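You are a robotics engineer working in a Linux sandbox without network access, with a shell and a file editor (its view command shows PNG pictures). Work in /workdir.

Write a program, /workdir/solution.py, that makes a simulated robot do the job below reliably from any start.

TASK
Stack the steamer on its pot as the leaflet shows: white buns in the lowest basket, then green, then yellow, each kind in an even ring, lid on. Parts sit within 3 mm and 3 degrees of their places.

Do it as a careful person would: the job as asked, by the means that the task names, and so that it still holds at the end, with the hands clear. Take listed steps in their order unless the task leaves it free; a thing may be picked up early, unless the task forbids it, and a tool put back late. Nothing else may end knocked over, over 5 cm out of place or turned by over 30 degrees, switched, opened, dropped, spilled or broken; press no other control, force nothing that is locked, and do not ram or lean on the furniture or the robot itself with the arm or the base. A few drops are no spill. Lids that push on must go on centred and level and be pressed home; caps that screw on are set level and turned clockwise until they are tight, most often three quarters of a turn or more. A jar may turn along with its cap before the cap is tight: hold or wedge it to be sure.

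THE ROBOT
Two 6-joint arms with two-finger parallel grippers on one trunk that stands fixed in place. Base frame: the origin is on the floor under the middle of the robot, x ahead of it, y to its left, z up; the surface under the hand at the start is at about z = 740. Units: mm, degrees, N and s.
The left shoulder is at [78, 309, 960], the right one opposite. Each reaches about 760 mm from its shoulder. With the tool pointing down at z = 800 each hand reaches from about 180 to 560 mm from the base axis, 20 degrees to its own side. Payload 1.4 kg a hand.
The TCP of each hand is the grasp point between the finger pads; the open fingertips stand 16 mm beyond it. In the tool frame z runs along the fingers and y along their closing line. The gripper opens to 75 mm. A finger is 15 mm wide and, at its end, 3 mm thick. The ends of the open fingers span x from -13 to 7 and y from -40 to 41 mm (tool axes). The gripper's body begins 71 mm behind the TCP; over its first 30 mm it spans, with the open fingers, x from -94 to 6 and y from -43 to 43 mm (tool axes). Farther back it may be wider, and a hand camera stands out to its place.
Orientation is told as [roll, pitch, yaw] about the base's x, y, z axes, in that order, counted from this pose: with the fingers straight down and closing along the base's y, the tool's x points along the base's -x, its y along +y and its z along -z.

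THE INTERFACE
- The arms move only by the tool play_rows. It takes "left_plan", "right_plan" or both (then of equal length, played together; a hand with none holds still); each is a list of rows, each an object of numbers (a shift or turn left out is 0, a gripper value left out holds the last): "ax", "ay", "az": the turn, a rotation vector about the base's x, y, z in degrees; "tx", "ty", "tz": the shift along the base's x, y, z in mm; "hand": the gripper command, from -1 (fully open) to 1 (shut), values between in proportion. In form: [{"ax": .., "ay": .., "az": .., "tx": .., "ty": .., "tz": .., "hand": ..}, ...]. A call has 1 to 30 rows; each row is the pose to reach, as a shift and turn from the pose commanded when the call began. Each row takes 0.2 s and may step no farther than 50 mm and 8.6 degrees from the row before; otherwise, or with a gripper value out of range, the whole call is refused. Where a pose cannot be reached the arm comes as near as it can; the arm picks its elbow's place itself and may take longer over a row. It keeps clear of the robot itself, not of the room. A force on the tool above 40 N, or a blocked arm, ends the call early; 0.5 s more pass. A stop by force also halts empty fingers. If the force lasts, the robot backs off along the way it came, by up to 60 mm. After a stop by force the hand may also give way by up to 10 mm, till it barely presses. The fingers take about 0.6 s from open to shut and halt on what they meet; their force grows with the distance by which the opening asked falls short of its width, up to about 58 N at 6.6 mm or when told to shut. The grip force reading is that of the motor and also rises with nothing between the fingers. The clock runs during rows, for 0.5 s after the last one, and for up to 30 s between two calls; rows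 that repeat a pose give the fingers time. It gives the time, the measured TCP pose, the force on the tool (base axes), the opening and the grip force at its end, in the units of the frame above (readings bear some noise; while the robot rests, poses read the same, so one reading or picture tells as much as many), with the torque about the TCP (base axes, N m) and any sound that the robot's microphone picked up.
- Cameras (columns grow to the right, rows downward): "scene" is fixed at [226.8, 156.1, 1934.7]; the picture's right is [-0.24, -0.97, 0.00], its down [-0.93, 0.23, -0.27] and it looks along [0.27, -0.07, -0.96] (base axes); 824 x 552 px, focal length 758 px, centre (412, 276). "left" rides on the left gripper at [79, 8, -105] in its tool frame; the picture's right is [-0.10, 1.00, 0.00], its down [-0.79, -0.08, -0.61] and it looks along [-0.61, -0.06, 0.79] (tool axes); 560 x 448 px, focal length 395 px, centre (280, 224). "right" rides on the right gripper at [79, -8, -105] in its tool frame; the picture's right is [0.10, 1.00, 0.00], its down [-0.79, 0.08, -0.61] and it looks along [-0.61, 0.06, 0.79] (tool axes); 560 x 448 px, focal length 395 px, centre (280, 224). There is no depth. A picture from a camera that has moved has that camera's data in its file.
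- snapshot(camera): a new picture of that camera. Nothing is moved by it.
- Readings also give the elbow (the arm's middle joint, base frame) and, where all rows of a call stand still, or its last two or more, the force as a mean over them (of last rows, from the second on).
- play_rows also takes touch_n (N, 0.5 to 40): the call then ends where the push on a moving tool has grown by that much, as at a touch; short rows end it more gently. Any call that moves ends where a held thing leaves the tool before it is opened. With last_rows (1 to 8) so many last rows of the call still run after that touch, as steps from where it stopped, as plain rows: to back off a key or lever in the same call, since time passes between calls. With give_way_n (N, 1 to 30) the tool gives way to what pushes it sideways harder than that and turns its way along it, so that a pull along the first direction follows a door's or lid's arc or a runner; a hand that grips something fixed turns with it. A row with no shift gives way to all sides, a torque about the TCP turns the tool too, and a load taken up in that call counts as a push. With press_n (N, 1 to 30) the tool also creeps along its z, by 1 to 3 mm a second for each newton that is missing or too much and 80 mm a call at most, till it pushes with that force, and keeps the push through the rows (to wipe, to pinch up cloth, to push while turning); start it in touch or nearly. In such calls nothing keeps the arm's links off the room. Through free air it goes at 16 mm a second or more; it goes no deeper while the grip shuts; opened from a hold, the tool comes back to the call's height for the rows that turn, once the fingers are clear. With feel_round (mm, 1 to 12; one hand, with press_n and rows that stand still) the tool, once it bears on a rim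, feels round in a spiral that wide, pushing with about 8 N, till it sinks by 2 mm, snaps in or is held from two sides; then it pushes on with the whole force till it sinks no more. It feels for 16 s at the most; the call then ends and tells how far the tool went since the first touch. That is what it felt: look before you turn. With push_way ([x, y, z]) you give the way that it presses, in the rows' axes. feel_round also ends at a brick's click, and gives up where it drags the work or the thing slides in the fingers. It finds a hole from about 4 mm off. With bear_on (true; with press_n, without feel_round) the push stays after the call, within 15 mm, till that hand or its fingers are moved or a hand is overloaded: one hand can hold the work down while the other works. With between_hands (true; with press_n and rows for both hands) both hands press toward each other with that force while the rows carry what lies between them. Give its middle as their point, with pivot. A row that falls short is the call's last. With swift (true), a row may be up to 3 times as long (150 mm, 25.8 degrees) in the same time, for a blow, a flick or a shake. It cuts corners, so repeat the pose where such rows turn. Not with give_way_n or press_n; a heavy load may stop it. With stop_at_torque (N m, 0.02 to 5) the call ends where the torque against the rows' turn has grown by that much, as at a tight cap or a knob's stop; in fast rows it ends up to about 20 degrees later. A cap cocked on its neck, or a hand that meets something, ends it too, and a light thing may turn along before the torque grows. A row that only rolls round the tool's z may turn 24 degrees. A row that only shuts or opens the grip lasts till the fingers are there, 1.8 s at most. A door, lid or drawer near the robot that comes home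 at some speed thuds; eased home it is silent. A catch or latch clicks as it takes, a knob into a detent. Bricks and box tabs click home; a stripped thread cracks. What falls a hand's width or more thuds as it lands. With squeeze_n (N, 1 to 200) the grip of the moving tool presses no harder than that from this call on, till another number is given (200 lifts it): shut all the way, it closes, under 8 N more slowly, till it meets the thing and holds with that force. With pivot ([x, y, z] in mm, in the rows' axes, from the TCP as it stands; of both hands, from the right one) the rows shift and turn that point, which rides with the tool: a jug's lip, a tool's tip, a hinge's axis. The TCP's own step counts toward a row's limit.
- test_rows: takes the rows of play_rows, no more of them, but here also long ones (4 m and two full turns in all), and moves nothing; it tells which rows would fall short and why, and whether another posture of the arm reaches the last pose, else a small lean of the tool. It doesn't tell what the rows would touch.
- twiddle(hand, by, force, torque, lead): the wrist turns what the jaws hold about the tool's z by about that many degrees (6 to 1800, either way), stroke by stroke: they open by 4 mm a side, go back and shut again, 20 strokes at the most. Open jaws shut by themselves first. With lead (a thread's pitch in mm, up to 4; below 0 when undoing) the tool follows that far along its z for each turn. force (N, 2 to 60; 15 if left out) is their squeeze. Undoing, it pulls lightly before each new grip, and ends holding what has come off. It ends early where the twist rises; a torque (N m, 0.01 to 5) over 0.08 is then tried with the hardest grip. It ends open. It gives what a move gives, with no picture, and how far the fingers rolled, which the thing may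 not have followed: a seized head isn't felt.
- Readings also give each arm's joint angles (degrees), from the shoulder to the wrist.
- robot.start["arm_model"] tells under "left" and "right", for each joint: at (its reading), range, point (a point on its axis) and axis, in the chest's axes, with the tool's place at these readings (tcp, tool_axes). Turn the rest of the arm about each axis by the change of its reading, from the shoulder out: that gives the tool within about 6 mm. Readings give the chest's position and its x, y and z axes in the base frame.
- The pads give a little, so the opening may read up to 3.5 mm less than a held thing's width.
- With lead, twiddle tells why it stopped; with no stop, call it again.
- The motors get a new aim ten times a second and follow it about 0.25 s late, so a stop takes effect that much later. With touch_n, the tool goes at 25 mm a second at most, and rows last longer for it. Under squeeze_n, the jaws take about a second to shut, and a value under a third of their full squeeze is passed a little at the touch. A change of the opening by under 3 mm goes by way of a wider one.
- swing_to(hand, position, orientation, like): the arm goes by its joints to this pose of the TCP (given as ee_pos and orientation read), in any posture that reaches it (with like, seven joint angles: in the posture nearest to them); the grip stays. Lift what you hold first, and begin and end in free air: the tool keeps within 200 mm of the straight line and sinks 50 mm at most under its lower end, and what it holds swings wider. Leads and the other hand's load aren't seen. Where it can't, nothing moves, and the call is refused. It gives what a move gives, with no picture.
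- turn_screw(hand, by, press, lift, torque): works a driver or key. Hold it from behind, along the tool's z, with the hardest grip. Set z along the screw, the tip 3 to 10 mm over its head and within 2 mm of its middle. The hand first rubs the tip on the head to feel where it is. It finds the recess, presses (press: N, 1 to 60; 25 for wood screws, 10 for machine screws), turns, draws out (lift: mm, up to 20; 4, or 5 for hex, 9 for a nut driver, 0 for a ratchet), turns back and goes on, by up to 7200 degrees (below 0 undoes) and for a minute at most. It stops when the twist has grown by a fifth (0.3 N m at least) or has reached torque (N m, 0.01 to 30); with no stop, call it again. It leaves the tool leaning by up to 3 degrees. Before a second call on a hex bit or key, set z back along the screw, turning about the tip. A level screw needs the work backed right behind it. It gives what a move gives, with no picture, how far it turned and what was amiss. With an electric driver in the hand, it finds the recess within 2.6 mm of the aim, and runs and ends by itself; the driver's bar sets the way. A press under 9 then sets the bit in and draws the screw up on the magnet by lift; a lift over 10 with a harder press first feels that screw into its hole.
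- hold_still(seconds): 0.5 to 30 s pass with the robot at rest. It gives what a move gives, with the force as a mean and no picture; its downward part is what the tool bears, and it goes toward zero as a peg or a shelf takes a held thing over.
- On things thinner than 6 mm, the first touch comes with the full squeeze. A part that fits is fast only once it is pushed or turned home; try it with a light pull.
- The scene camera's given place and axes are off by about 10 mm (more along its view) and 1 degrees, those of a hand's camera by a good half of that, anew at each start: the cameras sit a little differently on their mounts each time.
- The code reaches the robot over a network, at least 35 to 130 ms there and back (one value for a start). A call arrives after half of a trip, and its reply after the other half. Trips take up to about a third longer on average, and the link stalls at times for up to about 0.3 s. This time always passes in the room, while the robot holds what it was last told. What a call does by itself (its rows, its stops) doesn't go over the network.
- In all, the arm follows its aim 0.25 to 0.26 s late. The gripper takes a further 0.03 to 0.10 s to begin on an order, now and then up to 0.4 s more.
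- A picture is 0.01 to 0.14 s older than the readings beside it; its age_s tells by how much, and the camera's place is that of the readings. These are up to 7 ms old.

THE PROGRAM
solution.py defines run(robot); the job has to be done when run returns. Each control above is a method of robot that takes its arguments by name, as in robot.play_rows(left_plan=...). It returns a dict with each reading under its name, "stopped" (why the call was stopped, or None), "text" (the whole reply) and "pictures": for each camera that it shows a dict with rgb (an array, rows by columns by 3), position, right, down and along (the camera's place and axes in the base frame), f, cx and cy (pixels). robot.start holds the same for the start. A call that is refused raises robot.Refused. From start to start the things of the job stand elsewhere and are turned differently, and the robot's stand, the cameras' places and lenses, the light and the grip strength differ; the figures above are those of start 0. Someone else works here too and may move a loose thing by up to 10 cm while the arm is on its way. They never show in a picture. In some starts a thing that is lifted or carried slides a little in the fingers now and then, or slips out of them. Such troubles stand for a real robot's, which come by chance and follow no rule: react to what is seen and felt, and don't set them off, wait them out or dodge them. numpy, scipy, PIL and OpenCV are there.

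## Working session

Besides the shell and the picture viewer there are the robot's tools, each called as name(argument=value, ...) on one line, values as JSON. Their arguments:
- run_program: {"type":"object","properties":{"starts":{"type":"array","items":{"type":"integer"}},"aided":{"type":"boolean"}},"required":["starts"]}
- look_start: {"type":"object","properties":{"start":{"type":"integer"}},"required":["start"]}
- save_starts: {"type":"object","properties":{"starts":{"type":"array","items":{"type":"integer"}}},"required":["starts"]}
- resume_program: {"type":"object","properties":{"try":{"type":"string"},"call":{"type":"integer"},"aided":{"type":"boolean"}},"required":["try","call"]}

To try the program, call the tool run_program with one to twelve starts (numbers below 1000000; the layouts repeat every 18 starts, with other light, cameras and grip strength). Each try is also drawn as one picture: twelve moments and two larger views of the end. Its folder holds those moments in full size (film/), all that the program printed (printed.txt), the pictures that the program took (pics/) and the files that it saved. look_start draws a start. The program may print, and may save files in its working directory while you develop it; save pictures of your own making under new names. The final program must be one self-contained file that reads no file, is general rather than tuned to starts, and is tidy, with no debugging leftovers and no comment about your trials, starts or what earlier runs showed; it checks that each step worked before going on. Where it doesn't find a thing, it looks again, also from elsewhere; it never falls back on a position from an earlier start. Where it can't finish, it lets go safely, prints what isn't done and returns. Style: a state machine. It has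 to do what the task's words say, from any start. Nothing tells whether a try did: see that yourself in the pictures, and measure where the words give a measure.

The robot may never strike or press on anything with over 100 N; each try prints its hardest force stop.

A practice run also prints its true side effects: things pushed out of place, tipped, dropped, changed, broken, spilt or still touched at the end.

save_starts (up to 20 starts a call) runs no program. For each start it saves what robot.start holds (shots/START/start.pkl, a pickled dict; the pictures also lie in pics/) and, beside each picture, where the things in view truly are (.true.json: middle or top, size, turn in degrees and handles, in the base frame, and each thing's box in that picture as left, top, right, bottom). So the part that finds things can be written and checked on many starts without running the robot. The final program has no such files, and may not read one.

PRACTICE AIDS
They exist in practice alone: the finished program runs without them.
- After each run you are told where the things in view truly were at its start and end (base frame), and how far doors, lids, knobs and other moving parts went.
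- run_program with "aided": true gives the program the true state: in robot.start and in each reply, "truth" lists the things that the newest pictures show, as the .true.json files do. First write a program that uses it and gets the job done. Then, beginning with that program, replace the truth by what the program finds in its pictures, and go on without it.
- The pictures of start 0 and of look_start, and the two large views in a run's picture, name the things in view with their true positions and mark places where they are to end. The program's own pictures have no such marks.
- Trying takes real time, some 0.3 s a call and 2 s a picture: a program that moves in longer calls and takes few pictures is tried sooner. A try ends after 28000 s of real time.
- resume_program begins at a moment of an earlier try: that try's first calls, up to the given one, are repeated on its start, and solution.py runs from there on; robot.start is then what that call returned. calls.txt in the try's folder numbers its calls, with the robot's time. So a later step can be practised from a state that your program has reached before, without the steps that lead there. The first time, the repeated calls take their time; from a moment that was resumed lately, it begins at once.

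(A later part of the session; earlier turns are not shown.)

```bash
cd /workdir; cat > dev/sheet.py <<'EOF'
import sys,glob,os,cv2,numpy as np
out,run,a,b=sys.argv[1],sys.argv[2],int(sys.argv[3]),int(sys.argv[4])
P=sorted(glob.glob('/workdir/runs/%s/pics/*_[lr]*.png'%run),key=lambda p:int(os.path.basename(p).split('_')[0]))
ims=[]
for p in P:
    n=int(os.path.basename(p).split('_')[0])
    if a<=n<=b:
        im=cv2.resize(cv2.imread(p),(240,192),interpolation=cv2.INTER_AREA); cv2.putText(im,os.path.basename(p)[:-4],(4,14),0,.5,(0,0,255),2); ims.append(im)
while len(ims)%8: ims.append(ims[0]*0)
cv2.imwrite(out,np.vstack([np.hstack(ims[i:i+8]) for i in range(0,len(ims),8)])); print(len(ims))
EOF
awk '$2>1440' runs/029_start275/calls.txt | head -1; python3 dev/sheet.py /tmp/s275.png 029_start275 930 1400; cat dev/src/f_world.py | sed -n 1,60p; ls dev
```

```text
837 1440.3 s play_rows
88


# ---------------------------------------------------------------- the things on the table

class Thing:
    """A part whose middle (for the round parts, that of the top edge) and heading the belief tracks.

    A bun is doubted while it may be a false find or may lie tipped.
    """

    def __init__(self, belief, kind, middle):
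        self.belief, self.kind, self.axis = belief, kind, UP
        self.failed_grips, self.plain_headings, self.sightings, self.doubted = [], 0, 0, False
        self.indices = belief.add(np.r_[middle, 0], [100, 100, 30, 500])

    @property
    def middle(self):
        return self.belief.mean[self.indices[:3]]

    @middle.setter
    def middle(self, point):
        self.belief.mean[self.indices[:3]] = point

    @property
    def yaw(self):
        return self.belief.mean[self.indices[3]]

    @property
    def tipped(self):
        return self.kind in OUTLINES and self.axis[2] < 1

    def apart(self, point):
        return np.linalg.norm((self.middle - point)[..., :2], axis=-1)

    def suppose(self, middle, yaw):
        """Takes in where a hand has just left it."""
        self.belief.correct(self.indices, lambda values: values - np.r_[middle, yaw], np.diag([4, 4, 3, 6.0]) ** 2)

    def stands_at(self, z, spread):
        """Takes in the height of the surface under it; returns whether that agrees with the pictures."""
        middle = z + height_of_middle(self.kind, self.axis)
        return self.belief.correct(self.indices[2:3], lambda values: values - middle, np.eye(1) * spread ** 2, 12) < 12


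class Sighting:
    """A fit in its camera's own frame, so that it stays true while the belief changes."""

    def __init__(self, hand, view, kind, fit, yaw=None):
        self.hand, self.angles, self.kind = hand, hand.angles, kind
        self.place, self.axis = (fit.origin - view.position) @ view.axes, fit.axis @ view.axes
        self.heading = None if yaw is None else heading(yaw) @ view.axes
        self.plain = self.place[2] < 330 and unit(view.position - fit.origin)[2] > 0.65
        self.telling = kind in OUTLINES or fit.seen > (0.45 if self.plain else 0.7)
        size = 3 if kind in OUTLINES else 6
        frame = np.kron(np.eye(size // 3), view.axes)
        known = fit.information[:size, :size] + np.diag([1e-3, 1e-3, 1e-3, 1, 1, 1][:size])
        self.noise = frame.T @ np.linalg.inv(known) @ frame + np.diag(([0.04] * 3 + [3e-6] * 3)[:size])
        self.noise[:3, :3] += np.outer(self.place, self.place) * (0.008 if kind in OUTLINES else 0.002) ** 2

    @property
acc.py
all0.png
all1.png
all2.png
bias.py
build.py
bunbias.py
c1.py
cam.py
cases.py
col.py
contacts.py
ctx.py
det.pkl
drift.py
dry.py
dry_old.py
e10.py
e11.py
e12.py
e13.py
e14.py
e15.py
e16.py
e17.py
e2.py
e3.py
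e4.py
e5.py
e6.py
e7.py
e8.py
e9.py
emod.py
emod2.py
fing.py
fing2.py
jl.py
jl2.py
jl3.py
joints.py
kin.py
l1.py
layouts.py
leaf0.png
lib.py
log.sh
m.png
meas.py
mkplace.py
mont.py
obs.pkl
p2.png
p3.png
p5.png
p7.png
part.sh
pinch.py
place.py
pnp.pkl
pnp.py
push.py
rect.py
replay.py
rings.py
seatlog.py
sh.py
sheet.py
shift.py
show.py
slips.py
solution_028.py
src
src_011
src_013
src_015
src_016
src_017
src_019
src_022
src_025
src_026
src_027
src_028
strip.py
t1.py
t10.py
t11.py
t12.py
t13.py
t14.py
t15.py
t16.py
t17.py
t18.py
t19.py
t2.py
t20.py
t21.py
t22.py
t23.py
t24.py
t25.py
t26.py
t27.py
t28.py
t3.py
t30.py
t31.py
t32.py
t33.py
t34.py
t35.py
t36.py
t37.py
t38.py
t39.py
t4.py
t40.py
t41.py
t5.py
t6.py
t60.py
t61.py
t62.py
t63.py
t64.py
t65.py
t66.py
t67.py
t68.py
t69.py
t7.py
t70.py
t71.py
t72.py
t73.py
t74.py
t75.py
t76.py
t77.py
t78.py
t79.py
t8.py
t80.py
t81.py
t82.py
t83.py
t84.py
t85.py
t86.py
t87.py
t88.py
t89.py
t9.py
t90.py
t91.py
t92.py
t93.py
t94.py
t95.py
t96.py
t97.py
t98.py
t99.py
x_cam.py
x_depth.py
x_far.py
x_lid.py
x_probe.py
x_push.py
x_wob.py
xlib.py
```

View /tmp/s275.png

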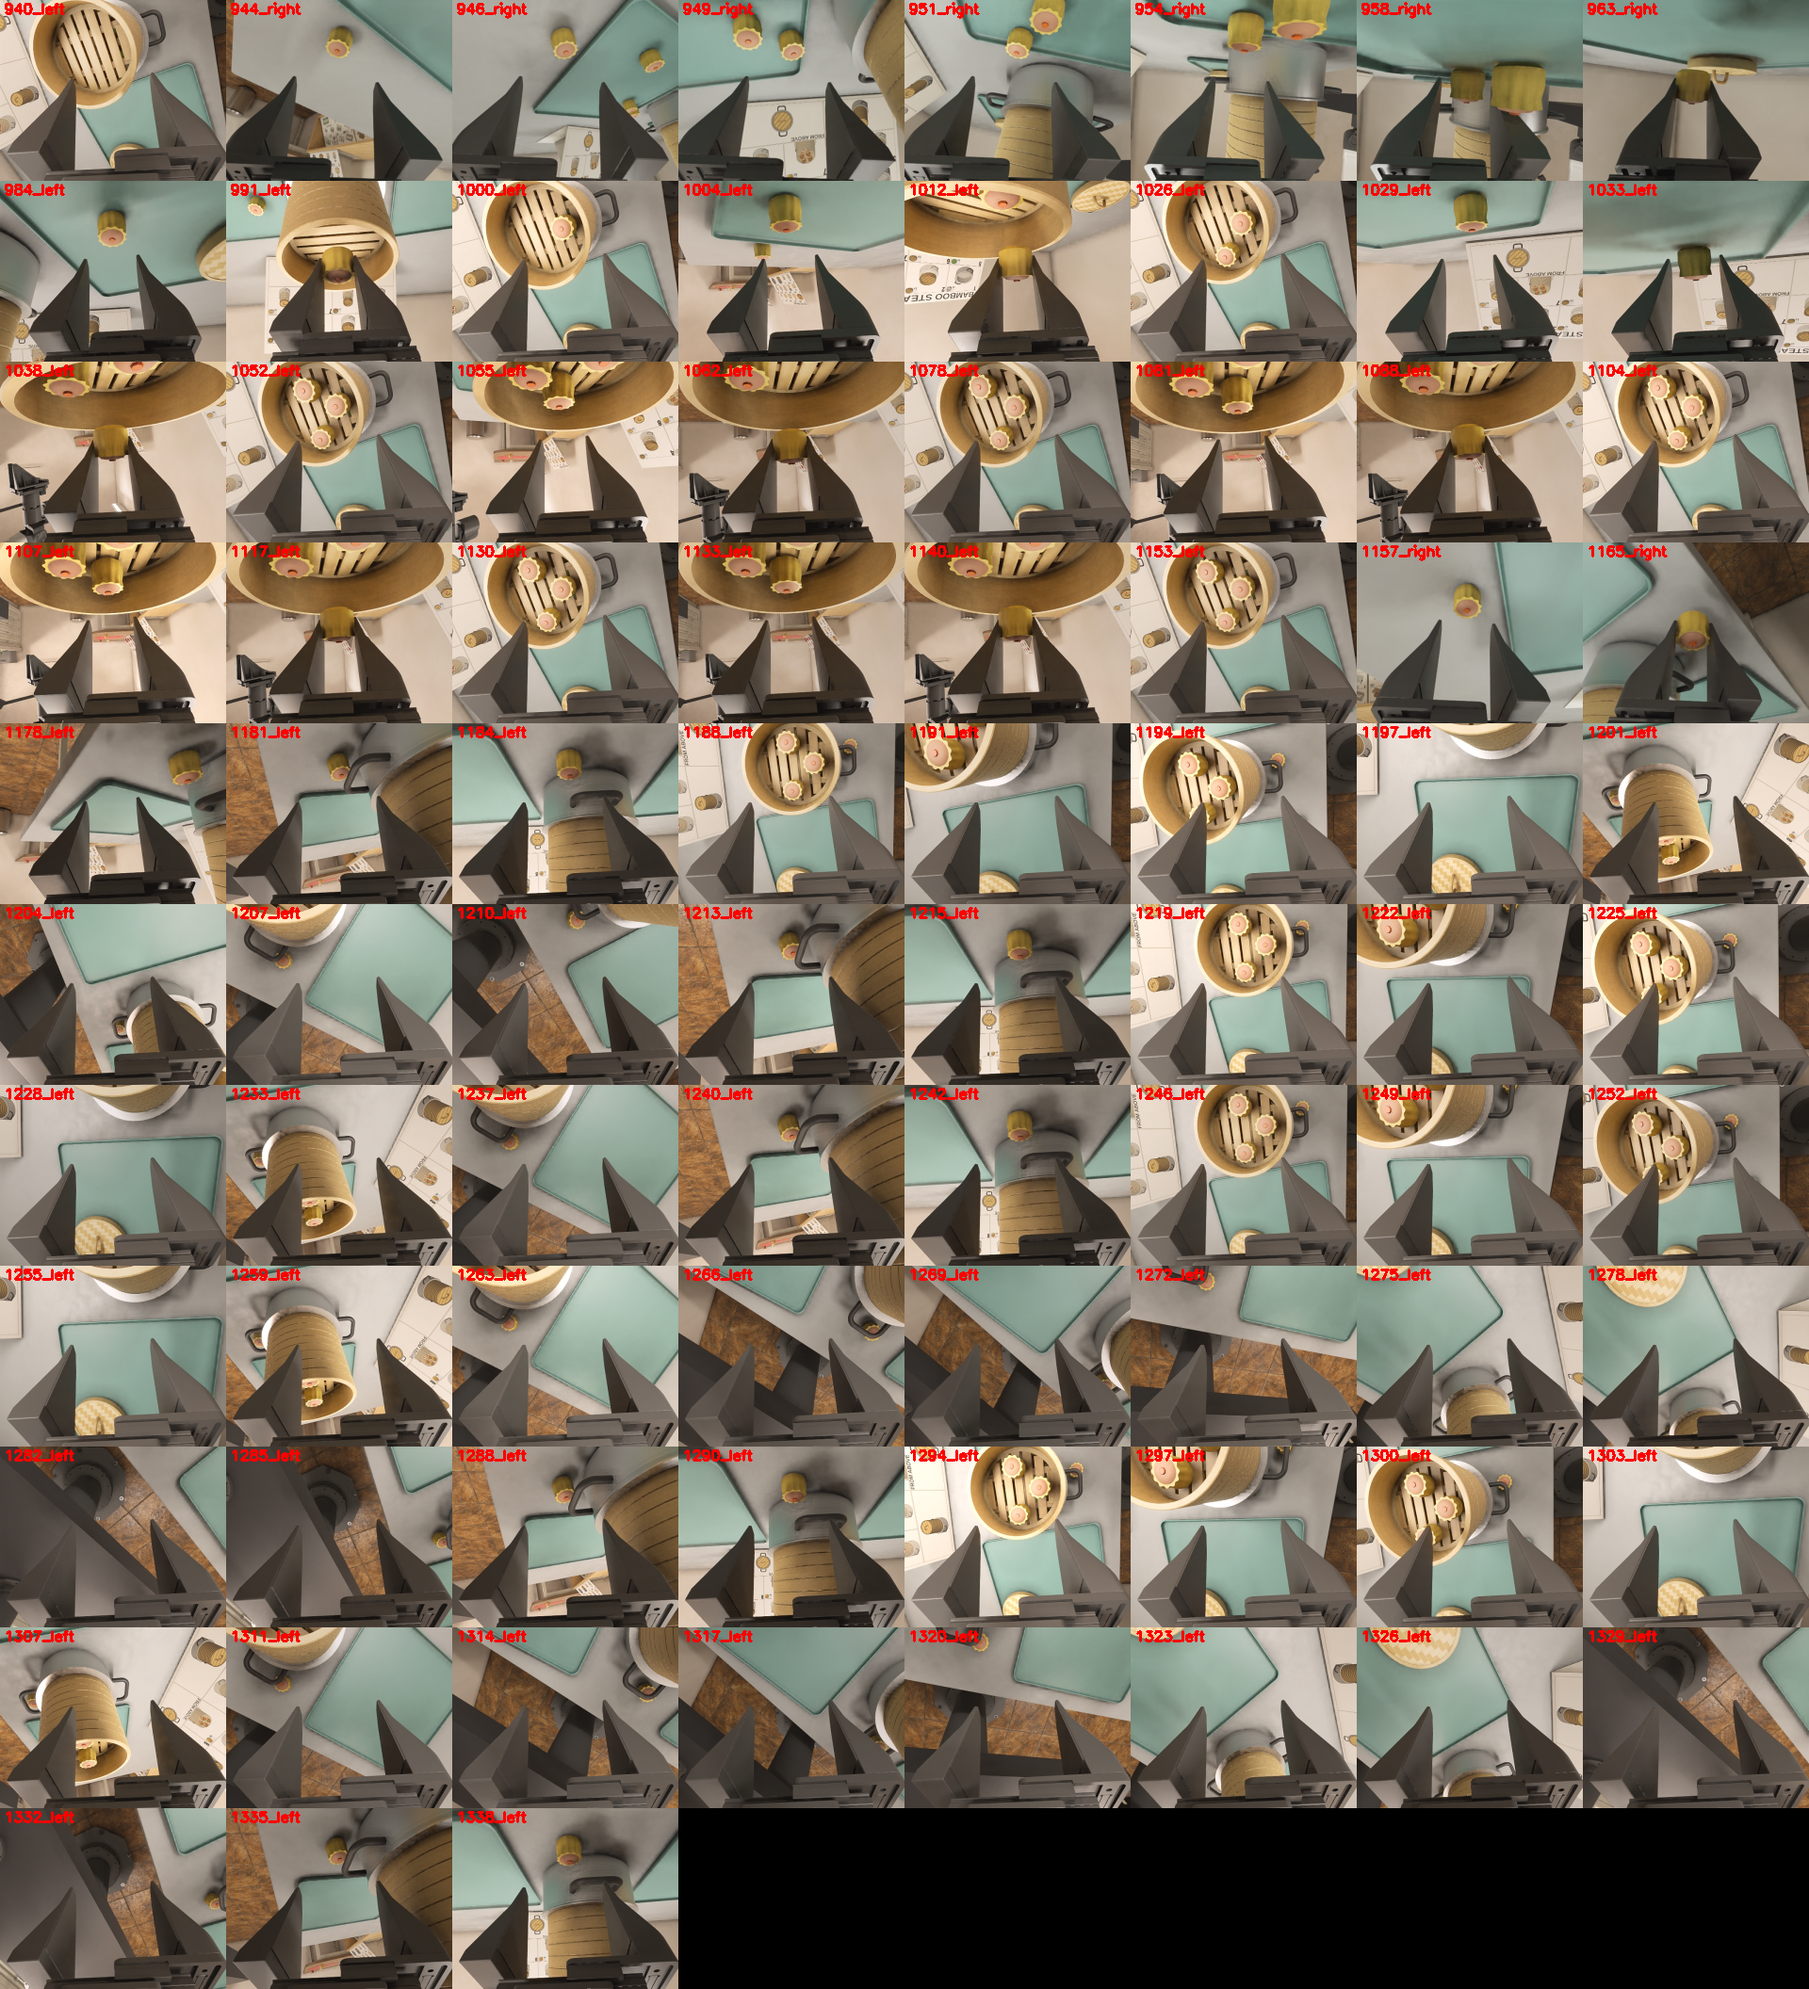

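```bash
cd /workdir; sed -n 60,423p dev/src/f_world.py
```

```text
    @property
    def middle(self):
        position, axes = self.hand.camera(self.angles)
        return position + axes @ self.place

    @property
    def upward(self):
        return self.hand.camera(self.angles)[1] @ self.axis

    def correct(self, thing, gate=25.0):
        """Corrects the belief by this sighting of a thing, unless the two disagree."""
        level = len(self.noise) == 6 and thing.axis[2] == 1
        size = 6 if level else 3

        def misfit(values):
            position, axes = self.hand.camera(self.angles, values[:, :-4])
            shift = np.einsum("ni,nij->nj", values[:, -4:-1] - position, axes) - self.place
            return np.c_[shift, np.cross(self.axis, axes[:, 2])] if level else shift

        def misturn(values):
            way = self.hand.camera(self.angles, values[:, :-4])[1] @ self.heading
            turned = np.degrees(np.arctan2(way[:, 1], way[:, 0])) - values[:, -1]
            return (wrap(turned[0], 180) + wrap(turned - turned[0], 180))[:, None]

        indices = np.r_[self.hand.model.indices, thing.indices]
        surprise = thing.belief.correct(indices, misfit, self.noise[:size, :size], gate)
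        if surprise > gate:
            dbg('   surprise', thing.kind, np.round(thing.middle, 1), np.round(self.middle - thing.middle, 1), round(surprise), np.round(self.upward, 3))  #DBG
            return False
        thing.sightings += 1
        if self.heading is not None:
            noise = np.eye(1) * (0.3 if self.plain else 4.0) ** 2
            thing.plain_headings += self.plain
            if thing.belief.correct(indices, misturn, noise, 20) > 20:
                dbg('   turned', thing.kind, thing.yaw, misturn(thing.belief.mean[indices][None]))  #DBG
                thing.belief.loosen(thing.indices[3:], 20.0)
                thing.belief.correct(indices, misturn, noise)
        return True


def outside(beyond, above):
    """Distance from a solid, given how far beside it and how far above it a point is."""
    return np.hypot(np.maximum(beyond, 0), np.maximum(above, 0)) + np.minimum(np.maximum(beyond, above), 0)


class World:
    """What is known of the table: trays, loose things, and the top part of the stack."""

    CELL = 4.0
    CELLS = np.stack(np.broadcast_arrays(np.arange(100, 900, CELL)[None], np.arange(-720, 860, CELL)[:, None],
                                         TABLE_Z + TRAY_HEIGHT / 2), -1)

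    def __init__(self):
        self.belief = Belief()
        self.things, self.trays = [], []
        self.top, self.layers = None, 0
        # The pot's (x, y, heading) in the frame of the stack's top part.
        self.pot_in_top = np.zeros(3)
        self.table, self.blocked = np.zeros(self.CELLS.shape[:2]), []

    def of_kind(self, kind):
        return [thing for thing in self.things if thing.kind == kind and thing is not self.top]

    def add(self, kind, middle):
        self.things.append(Thing(self.belief, kind, middle))
        return self.things[-1]

    def forget(self, *things):
        self.things = [thing for thing in self.things if thing not in things]

    def in_stack(self, point):
        return self.top is not None and self.top.apart(point) < BASKET_RIM[0]

    def on_top(self):
        """The things that lie in or on the top part of the stack."""
        return [thing for thing in self.things if thing is not self.top and self.in_stack(thing.middle)]

    def uncovered(self):
        """All things but the top of the stack while a basket or the lid lies on it."""
        covered = any(thing.kind in RIMS for thing in self.on_top())
        return [thing for thing in self.things if not (covered and thing is self.top)]

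    def shortfall(self, kind):
        """How many parts of a kind that are not covered yet have no known place."""
        counts = {bun: count for bun, count, _ in LAYERS[max(self.layers - 1, 0):]}
        counts.update(pot=self.top is None, basket=len(LAYERS) - self.layers, lid=self.layers <= len(LAYERS))
        return max(counts.get(kind, 0), 0) - len(self.of_kind(kind))

    def missing(self):
        return [kind for kind in MIDDLES if self.shortfall(kind) > 0]

    def pile_on(self, thing, pot):
        """Makes a part the top of the stack, given the pot in its frame, and forgets what it covers."""
        self.forget(self.top, *(other for other in self.on_top() if other is not thing))
        self.top, self.layers, self.pot_in_top = thing, self.layers + 1, pot

    # -- surfaces

    def map_surfaces(self, views):
        """Finds the trays and the bare table in several views."""
        tray, table, weight = np.zeros((3,) + self.table.shape)
        for view in views:
            light, red, yellow = np.moveaxis(view.sample(view.colours, view.project(self.CELLS)), -1, 0)
            sure = view.sees(self.CELLS) * (np.linalg.norm(self.CELLS - view.position, axis=-1) / 400) ** -4
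            tray += sure * ((red < -0.09) & (abs(yellow) < 0.2))
            table += sure * ((abs(red) < 0.07) & (abs(yellow) < 0.12) & (light > -0.7))
            weight += sure
        self.table = table / (weight + 0.02)
        votes = ((tray - table) / (weight + 0.02)).astype(np.float32)
        side, pivot = int(TRAY_SIDE / self.CELL), (votes.shape[1] / 2, votes.shape[0] / 2)
        self.trays = []
        while len(self.trays) < 2:
            options = []
            for yaw in np.arange(-45, 45, 1.0):
                back = cv2.getRotationMatrix2D(pivot, -yaw, 1.0)
                back[:, 2] -= back[:, :2] @ [100, 0]
                turned = cv2.warpAffine(votes, back, (votes.shape[1] + 200, votes.shape[0]),
                                        flags=cv2.INTER_LINEAR | cv2.WARP_INVERSE_MAP)
                _, best, _, at = cv2.minMaxLoc(cv2.blur(turned, (side, side)))
                options.append((best, yaw, back @ np.r_[at, 1]))
            best, yaw, at = max(options, key=lambda option: option[0])
            if best < 0.08:
                break
            self.trays.append((self.CELLS[0, 0] + np.r_[at * self.CELL, 0], about(2, yaw)))
            votes[self.beyond_tray(self.CELLS, self.trays[-1]) < 15] = -1

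    @staticmethod
    def beyond_tray(points, tray):
        return abs((points - tray[0]) @ tray[1][:, :2]).max(-1) - TRAY_SIDE / 2

    def surface(self, point):
        """The height of what a thing stands on at a place, and how sure that is."""
        if self.in_stack(point):
            return self.top.middle[2] - BASKET_DEPTH, 0.6
        beyond = min((self.beyond_tray(point, tray) for tray in self.trays), default=0.0)
        if abs(beyond) < 8:
            return TABLE_Z + TRAY_FLOOR / 2, 2.5
        return TABLE_Z + TRAY_FLOOR * (beyond < 0), 0.5

    def bare(self, point, radius):
        """Whether a part of some radius can stand at a place on the table or on a tray."""
        beyond = min((self.beyond_tray(point, tray) for tray in self.trays), default=np.inf)
        table = self.table[np.linalg.norm((self.CELLS - point)[..., :2], axis=-1) < radius + 23].mean()
        return (all(np.hypot(*(point - other)[:2]) > radius + 40 for other in self.blocked)
                and ((beyond < -radius - 25 and table < 0.25) or (beyond > radius + 20 and table > 0.8)))

    def by_leaflet(self, points):
        """How deep points lie in the room where the leaflet may stand, which leans back behind the pot."""
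        pots = [self.top] if self.top else self.of_kind("pot")
        x, y, z = np.moveaxis(points - np.r_[pots[0].middle[:2] if pots else (500, 130), TABLE_Z], -1, 0)
        return np.maximum(x - 150 - 0.3 * z, 0) * (abs(y) < 360) * (z < 330)

    def solids(self, without, berth):
        """Upright rings and discs as (centre, inner radius, outer radius, top, rounding).

        Baskets are hollow where no berth is asked for, which is kept from the stack.
        """
        for thing in self.things:
            middle = thing.middle
            if thing is without:
                continue
            if thing.kind == "yellow" or thing.tipped:
                yield middle, -99, 11, middle[2] + 11, 5
            elif thing.kind in OUTLINES:
                yield middle, -99, 0, middle[2] - 2.5, 16.8
            elif thing.kind == "basket":
                inner = BASKET_RIM[0] if berth is None else -99
                yield middle, inner, BASKET_RIM[1], middle[2], berth if berth and thing is self.top else 0
            elif thing.kind == "lid":
                yield middle, -99, BASKET_RIM[1], middle[2] + 4, 0
                yield middle, -99, 24, middle[2] + LID_HEIGHT - LID_EDGE, 0
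            if thing.kind == "pot" or thing is self.top:
                yield middle, *POT_RIM, TABLE_Z + POT_HEIGHT, (berth or 0) / 2
                for handle in middle + 92 * heading(thing.yaw + np.array([-12, 12, 168, 192])):
                    yield handle, -99, 18, TABLE_Z + POT_HEIGHT - POT_HANDLE_DROP, 5 + (berth or 0) / 2

    def clearance(self, points, radii, arms, without=None, rise=0.0, berth=0.0):
        """The least distance of each set of balls, which may yet rise, from the things.

        Flat surfaces count as twice as far.
        """
        trunk = outside(points[..., 0] - TRUNK_FRONT, abs(points[..., 1]) - TRUNK_SIDE) - radii
        plate = outside(outside(points[..., 0] - PLATE_FRONT, abs(points[..., 1]) - PLATE_SIDE),
                        np.maximum(points[..., 2] - PLATE_TOP, PLATE_BOTTOM - rise - points[..., 2])) - radii - 12
        gaps = np.minimum(np.minimum(trunk, plate), 2 * (points[..., 2] - TABLE_Z - radii))
        low, high = (bound(points.reshape(-1, 3), axis=0) for bound in (np.min, np.max))
        for tray in self.trays:
            beyond = self.beyond_tray(points, tray)
            floor = 2 * (outside(beyond, points[..., 2] - TABLE_Z - TRAY_FLOOR) - radii)
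            rim = outside(abs(beyond + 4) - 5, points[..., 2] - TABLE_Z - TRAY_HEIGHT) - radii
            gaps = np.minimum(gaps, np.minimum(floor, rim))
        for centre, inner, outer, top, rounding in [*arms, *self.solids(without, berth)]:
            if np.all(abs(np.clip(centre, low, high) - centre)[:2] < outer + 60) and low[2] < top + 80:
                radius = np.hypot(points[..., 0] - centre[0], points[..., 1] - centre[1])
                beyond = np.maximum(inner - radius, radius - outer)
                gaps = np.minimum(gaps, outside(beyond, points[..., 2] - top) - rounding - radii)
        return gaps.min(-1)

    # -- seeing

    def hidden(self, eyes, points):
        """Whether the robot's plate or the stack stands between eyes and points beside it."""
        line = points + np.multiply.outer(np.linspace(0, 1, 30), eyes - points)
        x, y, z = np.moveaxis(line, -1, 0)
        blocked = (x < PLATE_FRONT + 8) & (abs(y) < PLATE_SIDE) & (z > PLATE_BOTTOM - 8) & (z < PLATE_TOP + 8)
        if self.top:
            blocked |= ((self.top.apart(line) < POT_RIM[1] + 10) & (z < self.top.middle[2])
                        & (self.top.apart(points) > POT_RIM[1] + 10))
        return blocked.any(0)

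    def shows(self, view, points):
        """Whether a view would show buns at these points well."""
        whole = view.sees(points[:, None] + rim_points(25, 0, 6)).all(1)
        return whole & (np.linalg.norm(points - view.position, axis=1) < 450) & ~self.hidden(view.position, points)

    def see(self, hand, view, wide=False, lost=()):
        """Updates the belief from a view; returns the things that it shows. Buns of lost kinds may lie tipped."""
        sightings = []
        for thing in self.uncovered():
            if thing.kind in RIMS and view.sees(thing.middle + rim_points(BASKET_RIM[1], 0)).mean() > 0.3:
                sightings += self._sight_known(hand, view, thing)
        if wide:
            sightings += self._sight_others(hand, view, sightings)
        seen = self._take_in(sightings, view)
        hand.aim(view)

        def in_the_open(point):
            return (130 < point[0] < 800 and np.linalg.norm(point - view.position) < 650
                    and all(thing.apart(point) > 70 for thing in self.things if thing.kind in RIMS))

        seen += self._take_in([Sighting(hand, view, kind, fit) for kind in OUTLINES for fit in find_buns(
            view, kind, TABLE_Z + TRAY_FLOOR / 2, in_the_open, self.of_kind(kind), kind in lost)], view)
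        hand.aim(view)
        return seen

    def see_inside(self, hand, view, kind, lost):
        """Updates the buns of a kind in the top basket; returns those that the view shows."""
        view = view.within(self.top.middle + rim_points(BASKET_RIM[0] + 1, 0, 48))
        fits = find_buns(view, kind, self.top.middle[2] - BASKET_DEPTH, self.in_stack, self.of_kind(kind),
                         self.shortfall(kind) > 0 or kind in lost, inside=True)
        return self._take_in([Sighting(hand, view, kind, fit) for fit in fits], view)

    def see_pot(self, view, thing):
        """The pot's (x, y, heading) in the frame of the stack's top or of a part on it, and whether a view shows it."""
        middle = self.top.middle + about(2, self.top.yaw) @ np.r_[self.pot_in_top[:2], 0]
        pot = np.r_[(middle - thing.middle)[:2], self.top.yaw + self.pot_in_top[2]]
        fit = fit_rim_edges(view, BASKET_RIM, Fit(thing.middle, UP), (4, 3, 2, 2), 20, 0.01)
        height = (self.layers - (thing is self.top)) * (BASKET_HEIGHT - FOOT) + MIDDLES[thing.kind] - FOOT
        found = pot_under(view, fit.origin, height, pot) if fit.support > 0.7 else None
        dbg('  pot', thing.kind, self.layers - (thing is self.top), 'expected', pot.round(1), 'found', None if found is None else found.round(1), 'yaw', round(thing.yaw, 1), thing is self.top)  #DBG
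        if found is not None:
            pot += 0.9 * (found - pot)
        return np.r_[pot[:2], wrap(pot[2] - thing.yaw, 180)] @ about(2, thing.yaw), found is not None

    @staticmethod
    def _rim(view, kind, middle, axis, least_seen):
        for reach in (14.0, 28.0):
            fit = fit_rim(view, RIMS[kind], middle, axis, reach)
            if fit.seen < least_seen or fit.support > 0.72 or np.linalg.norm(middle - view.position) > 280:
                break
        if fit.seen < least_seen or fit.support < 0.72:
            return None
        rings = np.vstack([circle(view, fit, radius)[0] for radius in (np.mean(RIMS[kind]), RIMS[kind][0] - 4)])
        yellow = np.percentile(view.sample(view.colours, view.project(rings))[view.sees(rings), 2], 70)
        return fit if (yellow < 0.11) == (kind == "pot") else None

    def _sight_known(self, hand, view, thing):
        fit = self._rim(view, thing.kind, thing.middle, thing.axis, 0.28)
        if fit is None or abs(fit.origin[2] - thing.middle[2]) > 20:
            return []
        return [Sighting(hand, view, thing.kind, fit, YAW_FINDERS[thing.kind](view, fit))]

    def _sight_others(self, hand, view, known):
        """Searches the whole view for the stack's top, for a part on it, and for baskets and the lid on the table."""
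        levels, found = [("pot", TABLE_Z + POT_HEIGHT)], []
        if self.top:
            following = "basket" if self.layers < len(LAYERS) else "lid"
            levels = [(self.top.kind, self.top.middle[2]), (following, self.top.middle[2] + MIDDLES[following] - FOOT)]
        for kind, z in levels + [(kind, TABLE_Z + TRAY_FLOOR / 2 + MIDDLES[kind]) for kind in ("basket", "lid")]:
            spots = islice(rim_spots(view, RIMS[kind], z, view.on_plane(np.array([280, 150.0]), z), 280), 40)
            for spot in islice((spot for spot in spots if all(
                    np.linalg.norm((spot - other.middle)[:2]) > 100 for other in known + found)), 5):
                fit = self._rim(view, kind, spot, UP, 0.5)
                if fit and abs(fit.origin[2] - z) < 35 and (kind == "lid") == (weave_yaw(view, fit) is not None):
                    found.append(Sighting(hand, view, kind, fit, YAW_FINDERS[kind](view, fit)))
        return found

    def _common_shift(self, sightings):
        """The shift that brings the most sightings onto known things, a short one being favoured."""
        shifts = np.reshape([thing.middle - middle for kind, middle in [(one.kind, one.middle) for one in sightings]
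                             for thing in self.things if thing.kind == kind], (-1, 3))
        options = np.vstack([np.zeros(3), shifts])
        votes = np.exp(-np.square(options[:, None] - shifts).sum(-1) / 15 ** 2).sum(1)
        return options[np.argmax(votes - np.linalg.norm(options, axis=1) / 25)]

    def _take_in(self, sightings, view):
        """Matches sightings with known things, the nearest first; the others are moved or new things."""
        seen, doubtful = [], []

        def nearest(sighting, shift=0.0):
            middle = sighting.middle + shift
            return min(((np.linalg.norm((thing.middle - middle) * [1, 1, 2]), thing) for thing in self.uncovered()
                        if thing.kind == sighting.kind and thing not in seen),
                       key=lambda pair: pair[0], default=(np.inf, None))

        while sightings:
            shift = 0.0 if seen else self._common_shift(sightings)
            sighting = min(sightings, key=lambda one: nearest(one, shift)[0])
            sightings.remove(sighting)
            distance, thing = nearest(sighting, shift)
            if distance < 60 and sighting.correct(thing):
                seen.append(thing)
            elif sighting.telling or distance > 60:
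                doubtful.append(sighting)
        for sighting in doubtful:
            distance, thing = nearest(sighting)
            if distance < 110 and self._may_have_moved(thing, sighting, distance, view):
                dbg('   moved', thing.kind, thing.middle.round(1), sighting.middle.round(1))  #DBG
                self._move(thing, sighting, distance)
                seen.append(thing)
            else:
                thing = self.add(sighting.kind, sighting.middle)
                thing.doubted = thing.kind in OUTLINES
                if self._place(thing, sighting) and all(
                        other is thing or np.linalg.norm(other.middle - thing.middle) > 20
                        for other in self.of_kind(thing.kind)):
                    seen.append(thing)
                else:
                    self.forget(thing)
        return seen

    def _may_have_moved(self, thing, sighting, distance, view):
        if thing.kind in RIMS:
            return thing is not self.top or abs(sighting.middle[2] - thing.middle[2]) < 25
        return distance < 24 or (self.shortfall(thing.kind) <= 0 and view.sees(thing.middle[None]).all()
                                 and self.in_stack(thing.middle) == self.in_stack(sighting.middle))

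    def _move(self, thing, sighting, distance):
        """Sets anew a thing that shows that far from its place; a slight miss of the stack may be the arm's."""
        riders, before, yaw = self.on_top() if thing is self.top else [], thing.middle, thing.yaw
        if thing is self.top:
            self.belief.loosen(thing.indices, [1.5, 1.5, 0, 0.5] if distance < 6 else [30, 30, 0, distance])
            sighting.hand.model.doubt()
        else:
            self.belief.loosen(thing.indices, [30, 30, 5, distance])
        thing.doubted |= thing.kind in OUTLINES and distance > 12
        self._place(thing, sighting)
        for rider in riders:
            rider.middle = thing.middle + about(2, thing.yaw - yaw) @ (rider.middle - before)
            self.belief.loosen(rider.indices[:2], distance / 3)

    def _place(self, thing, sighting):
        """Sets a new or moved thing by a sighting; returns whether such a thing can be there."""
        least_tilt = {"basket": 1.5, "lid": 2.6}.get(thing.kind, 45.0)
        tilted = sighting.upward[2] < np.cos(np.radians(least_tilt)) and self.trays and thing.kind != "pot"
        thing.axis = sighting.upward if tilted and thing is not self.top else UP
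        if not sighting.correct(thing):
            return False
        if thing.kind == "pot":
            return thing.stands_at(TABLE_Z, 0.3)
        if thing.kind in RIMS and (thing.axis[2] < 1 or self.in_stack(thing.middle)):
            return True
        z, spread = self.surface(thing.middle)
        return thing.stands_at(z, spread + 1.5 * thing.doubted)
```

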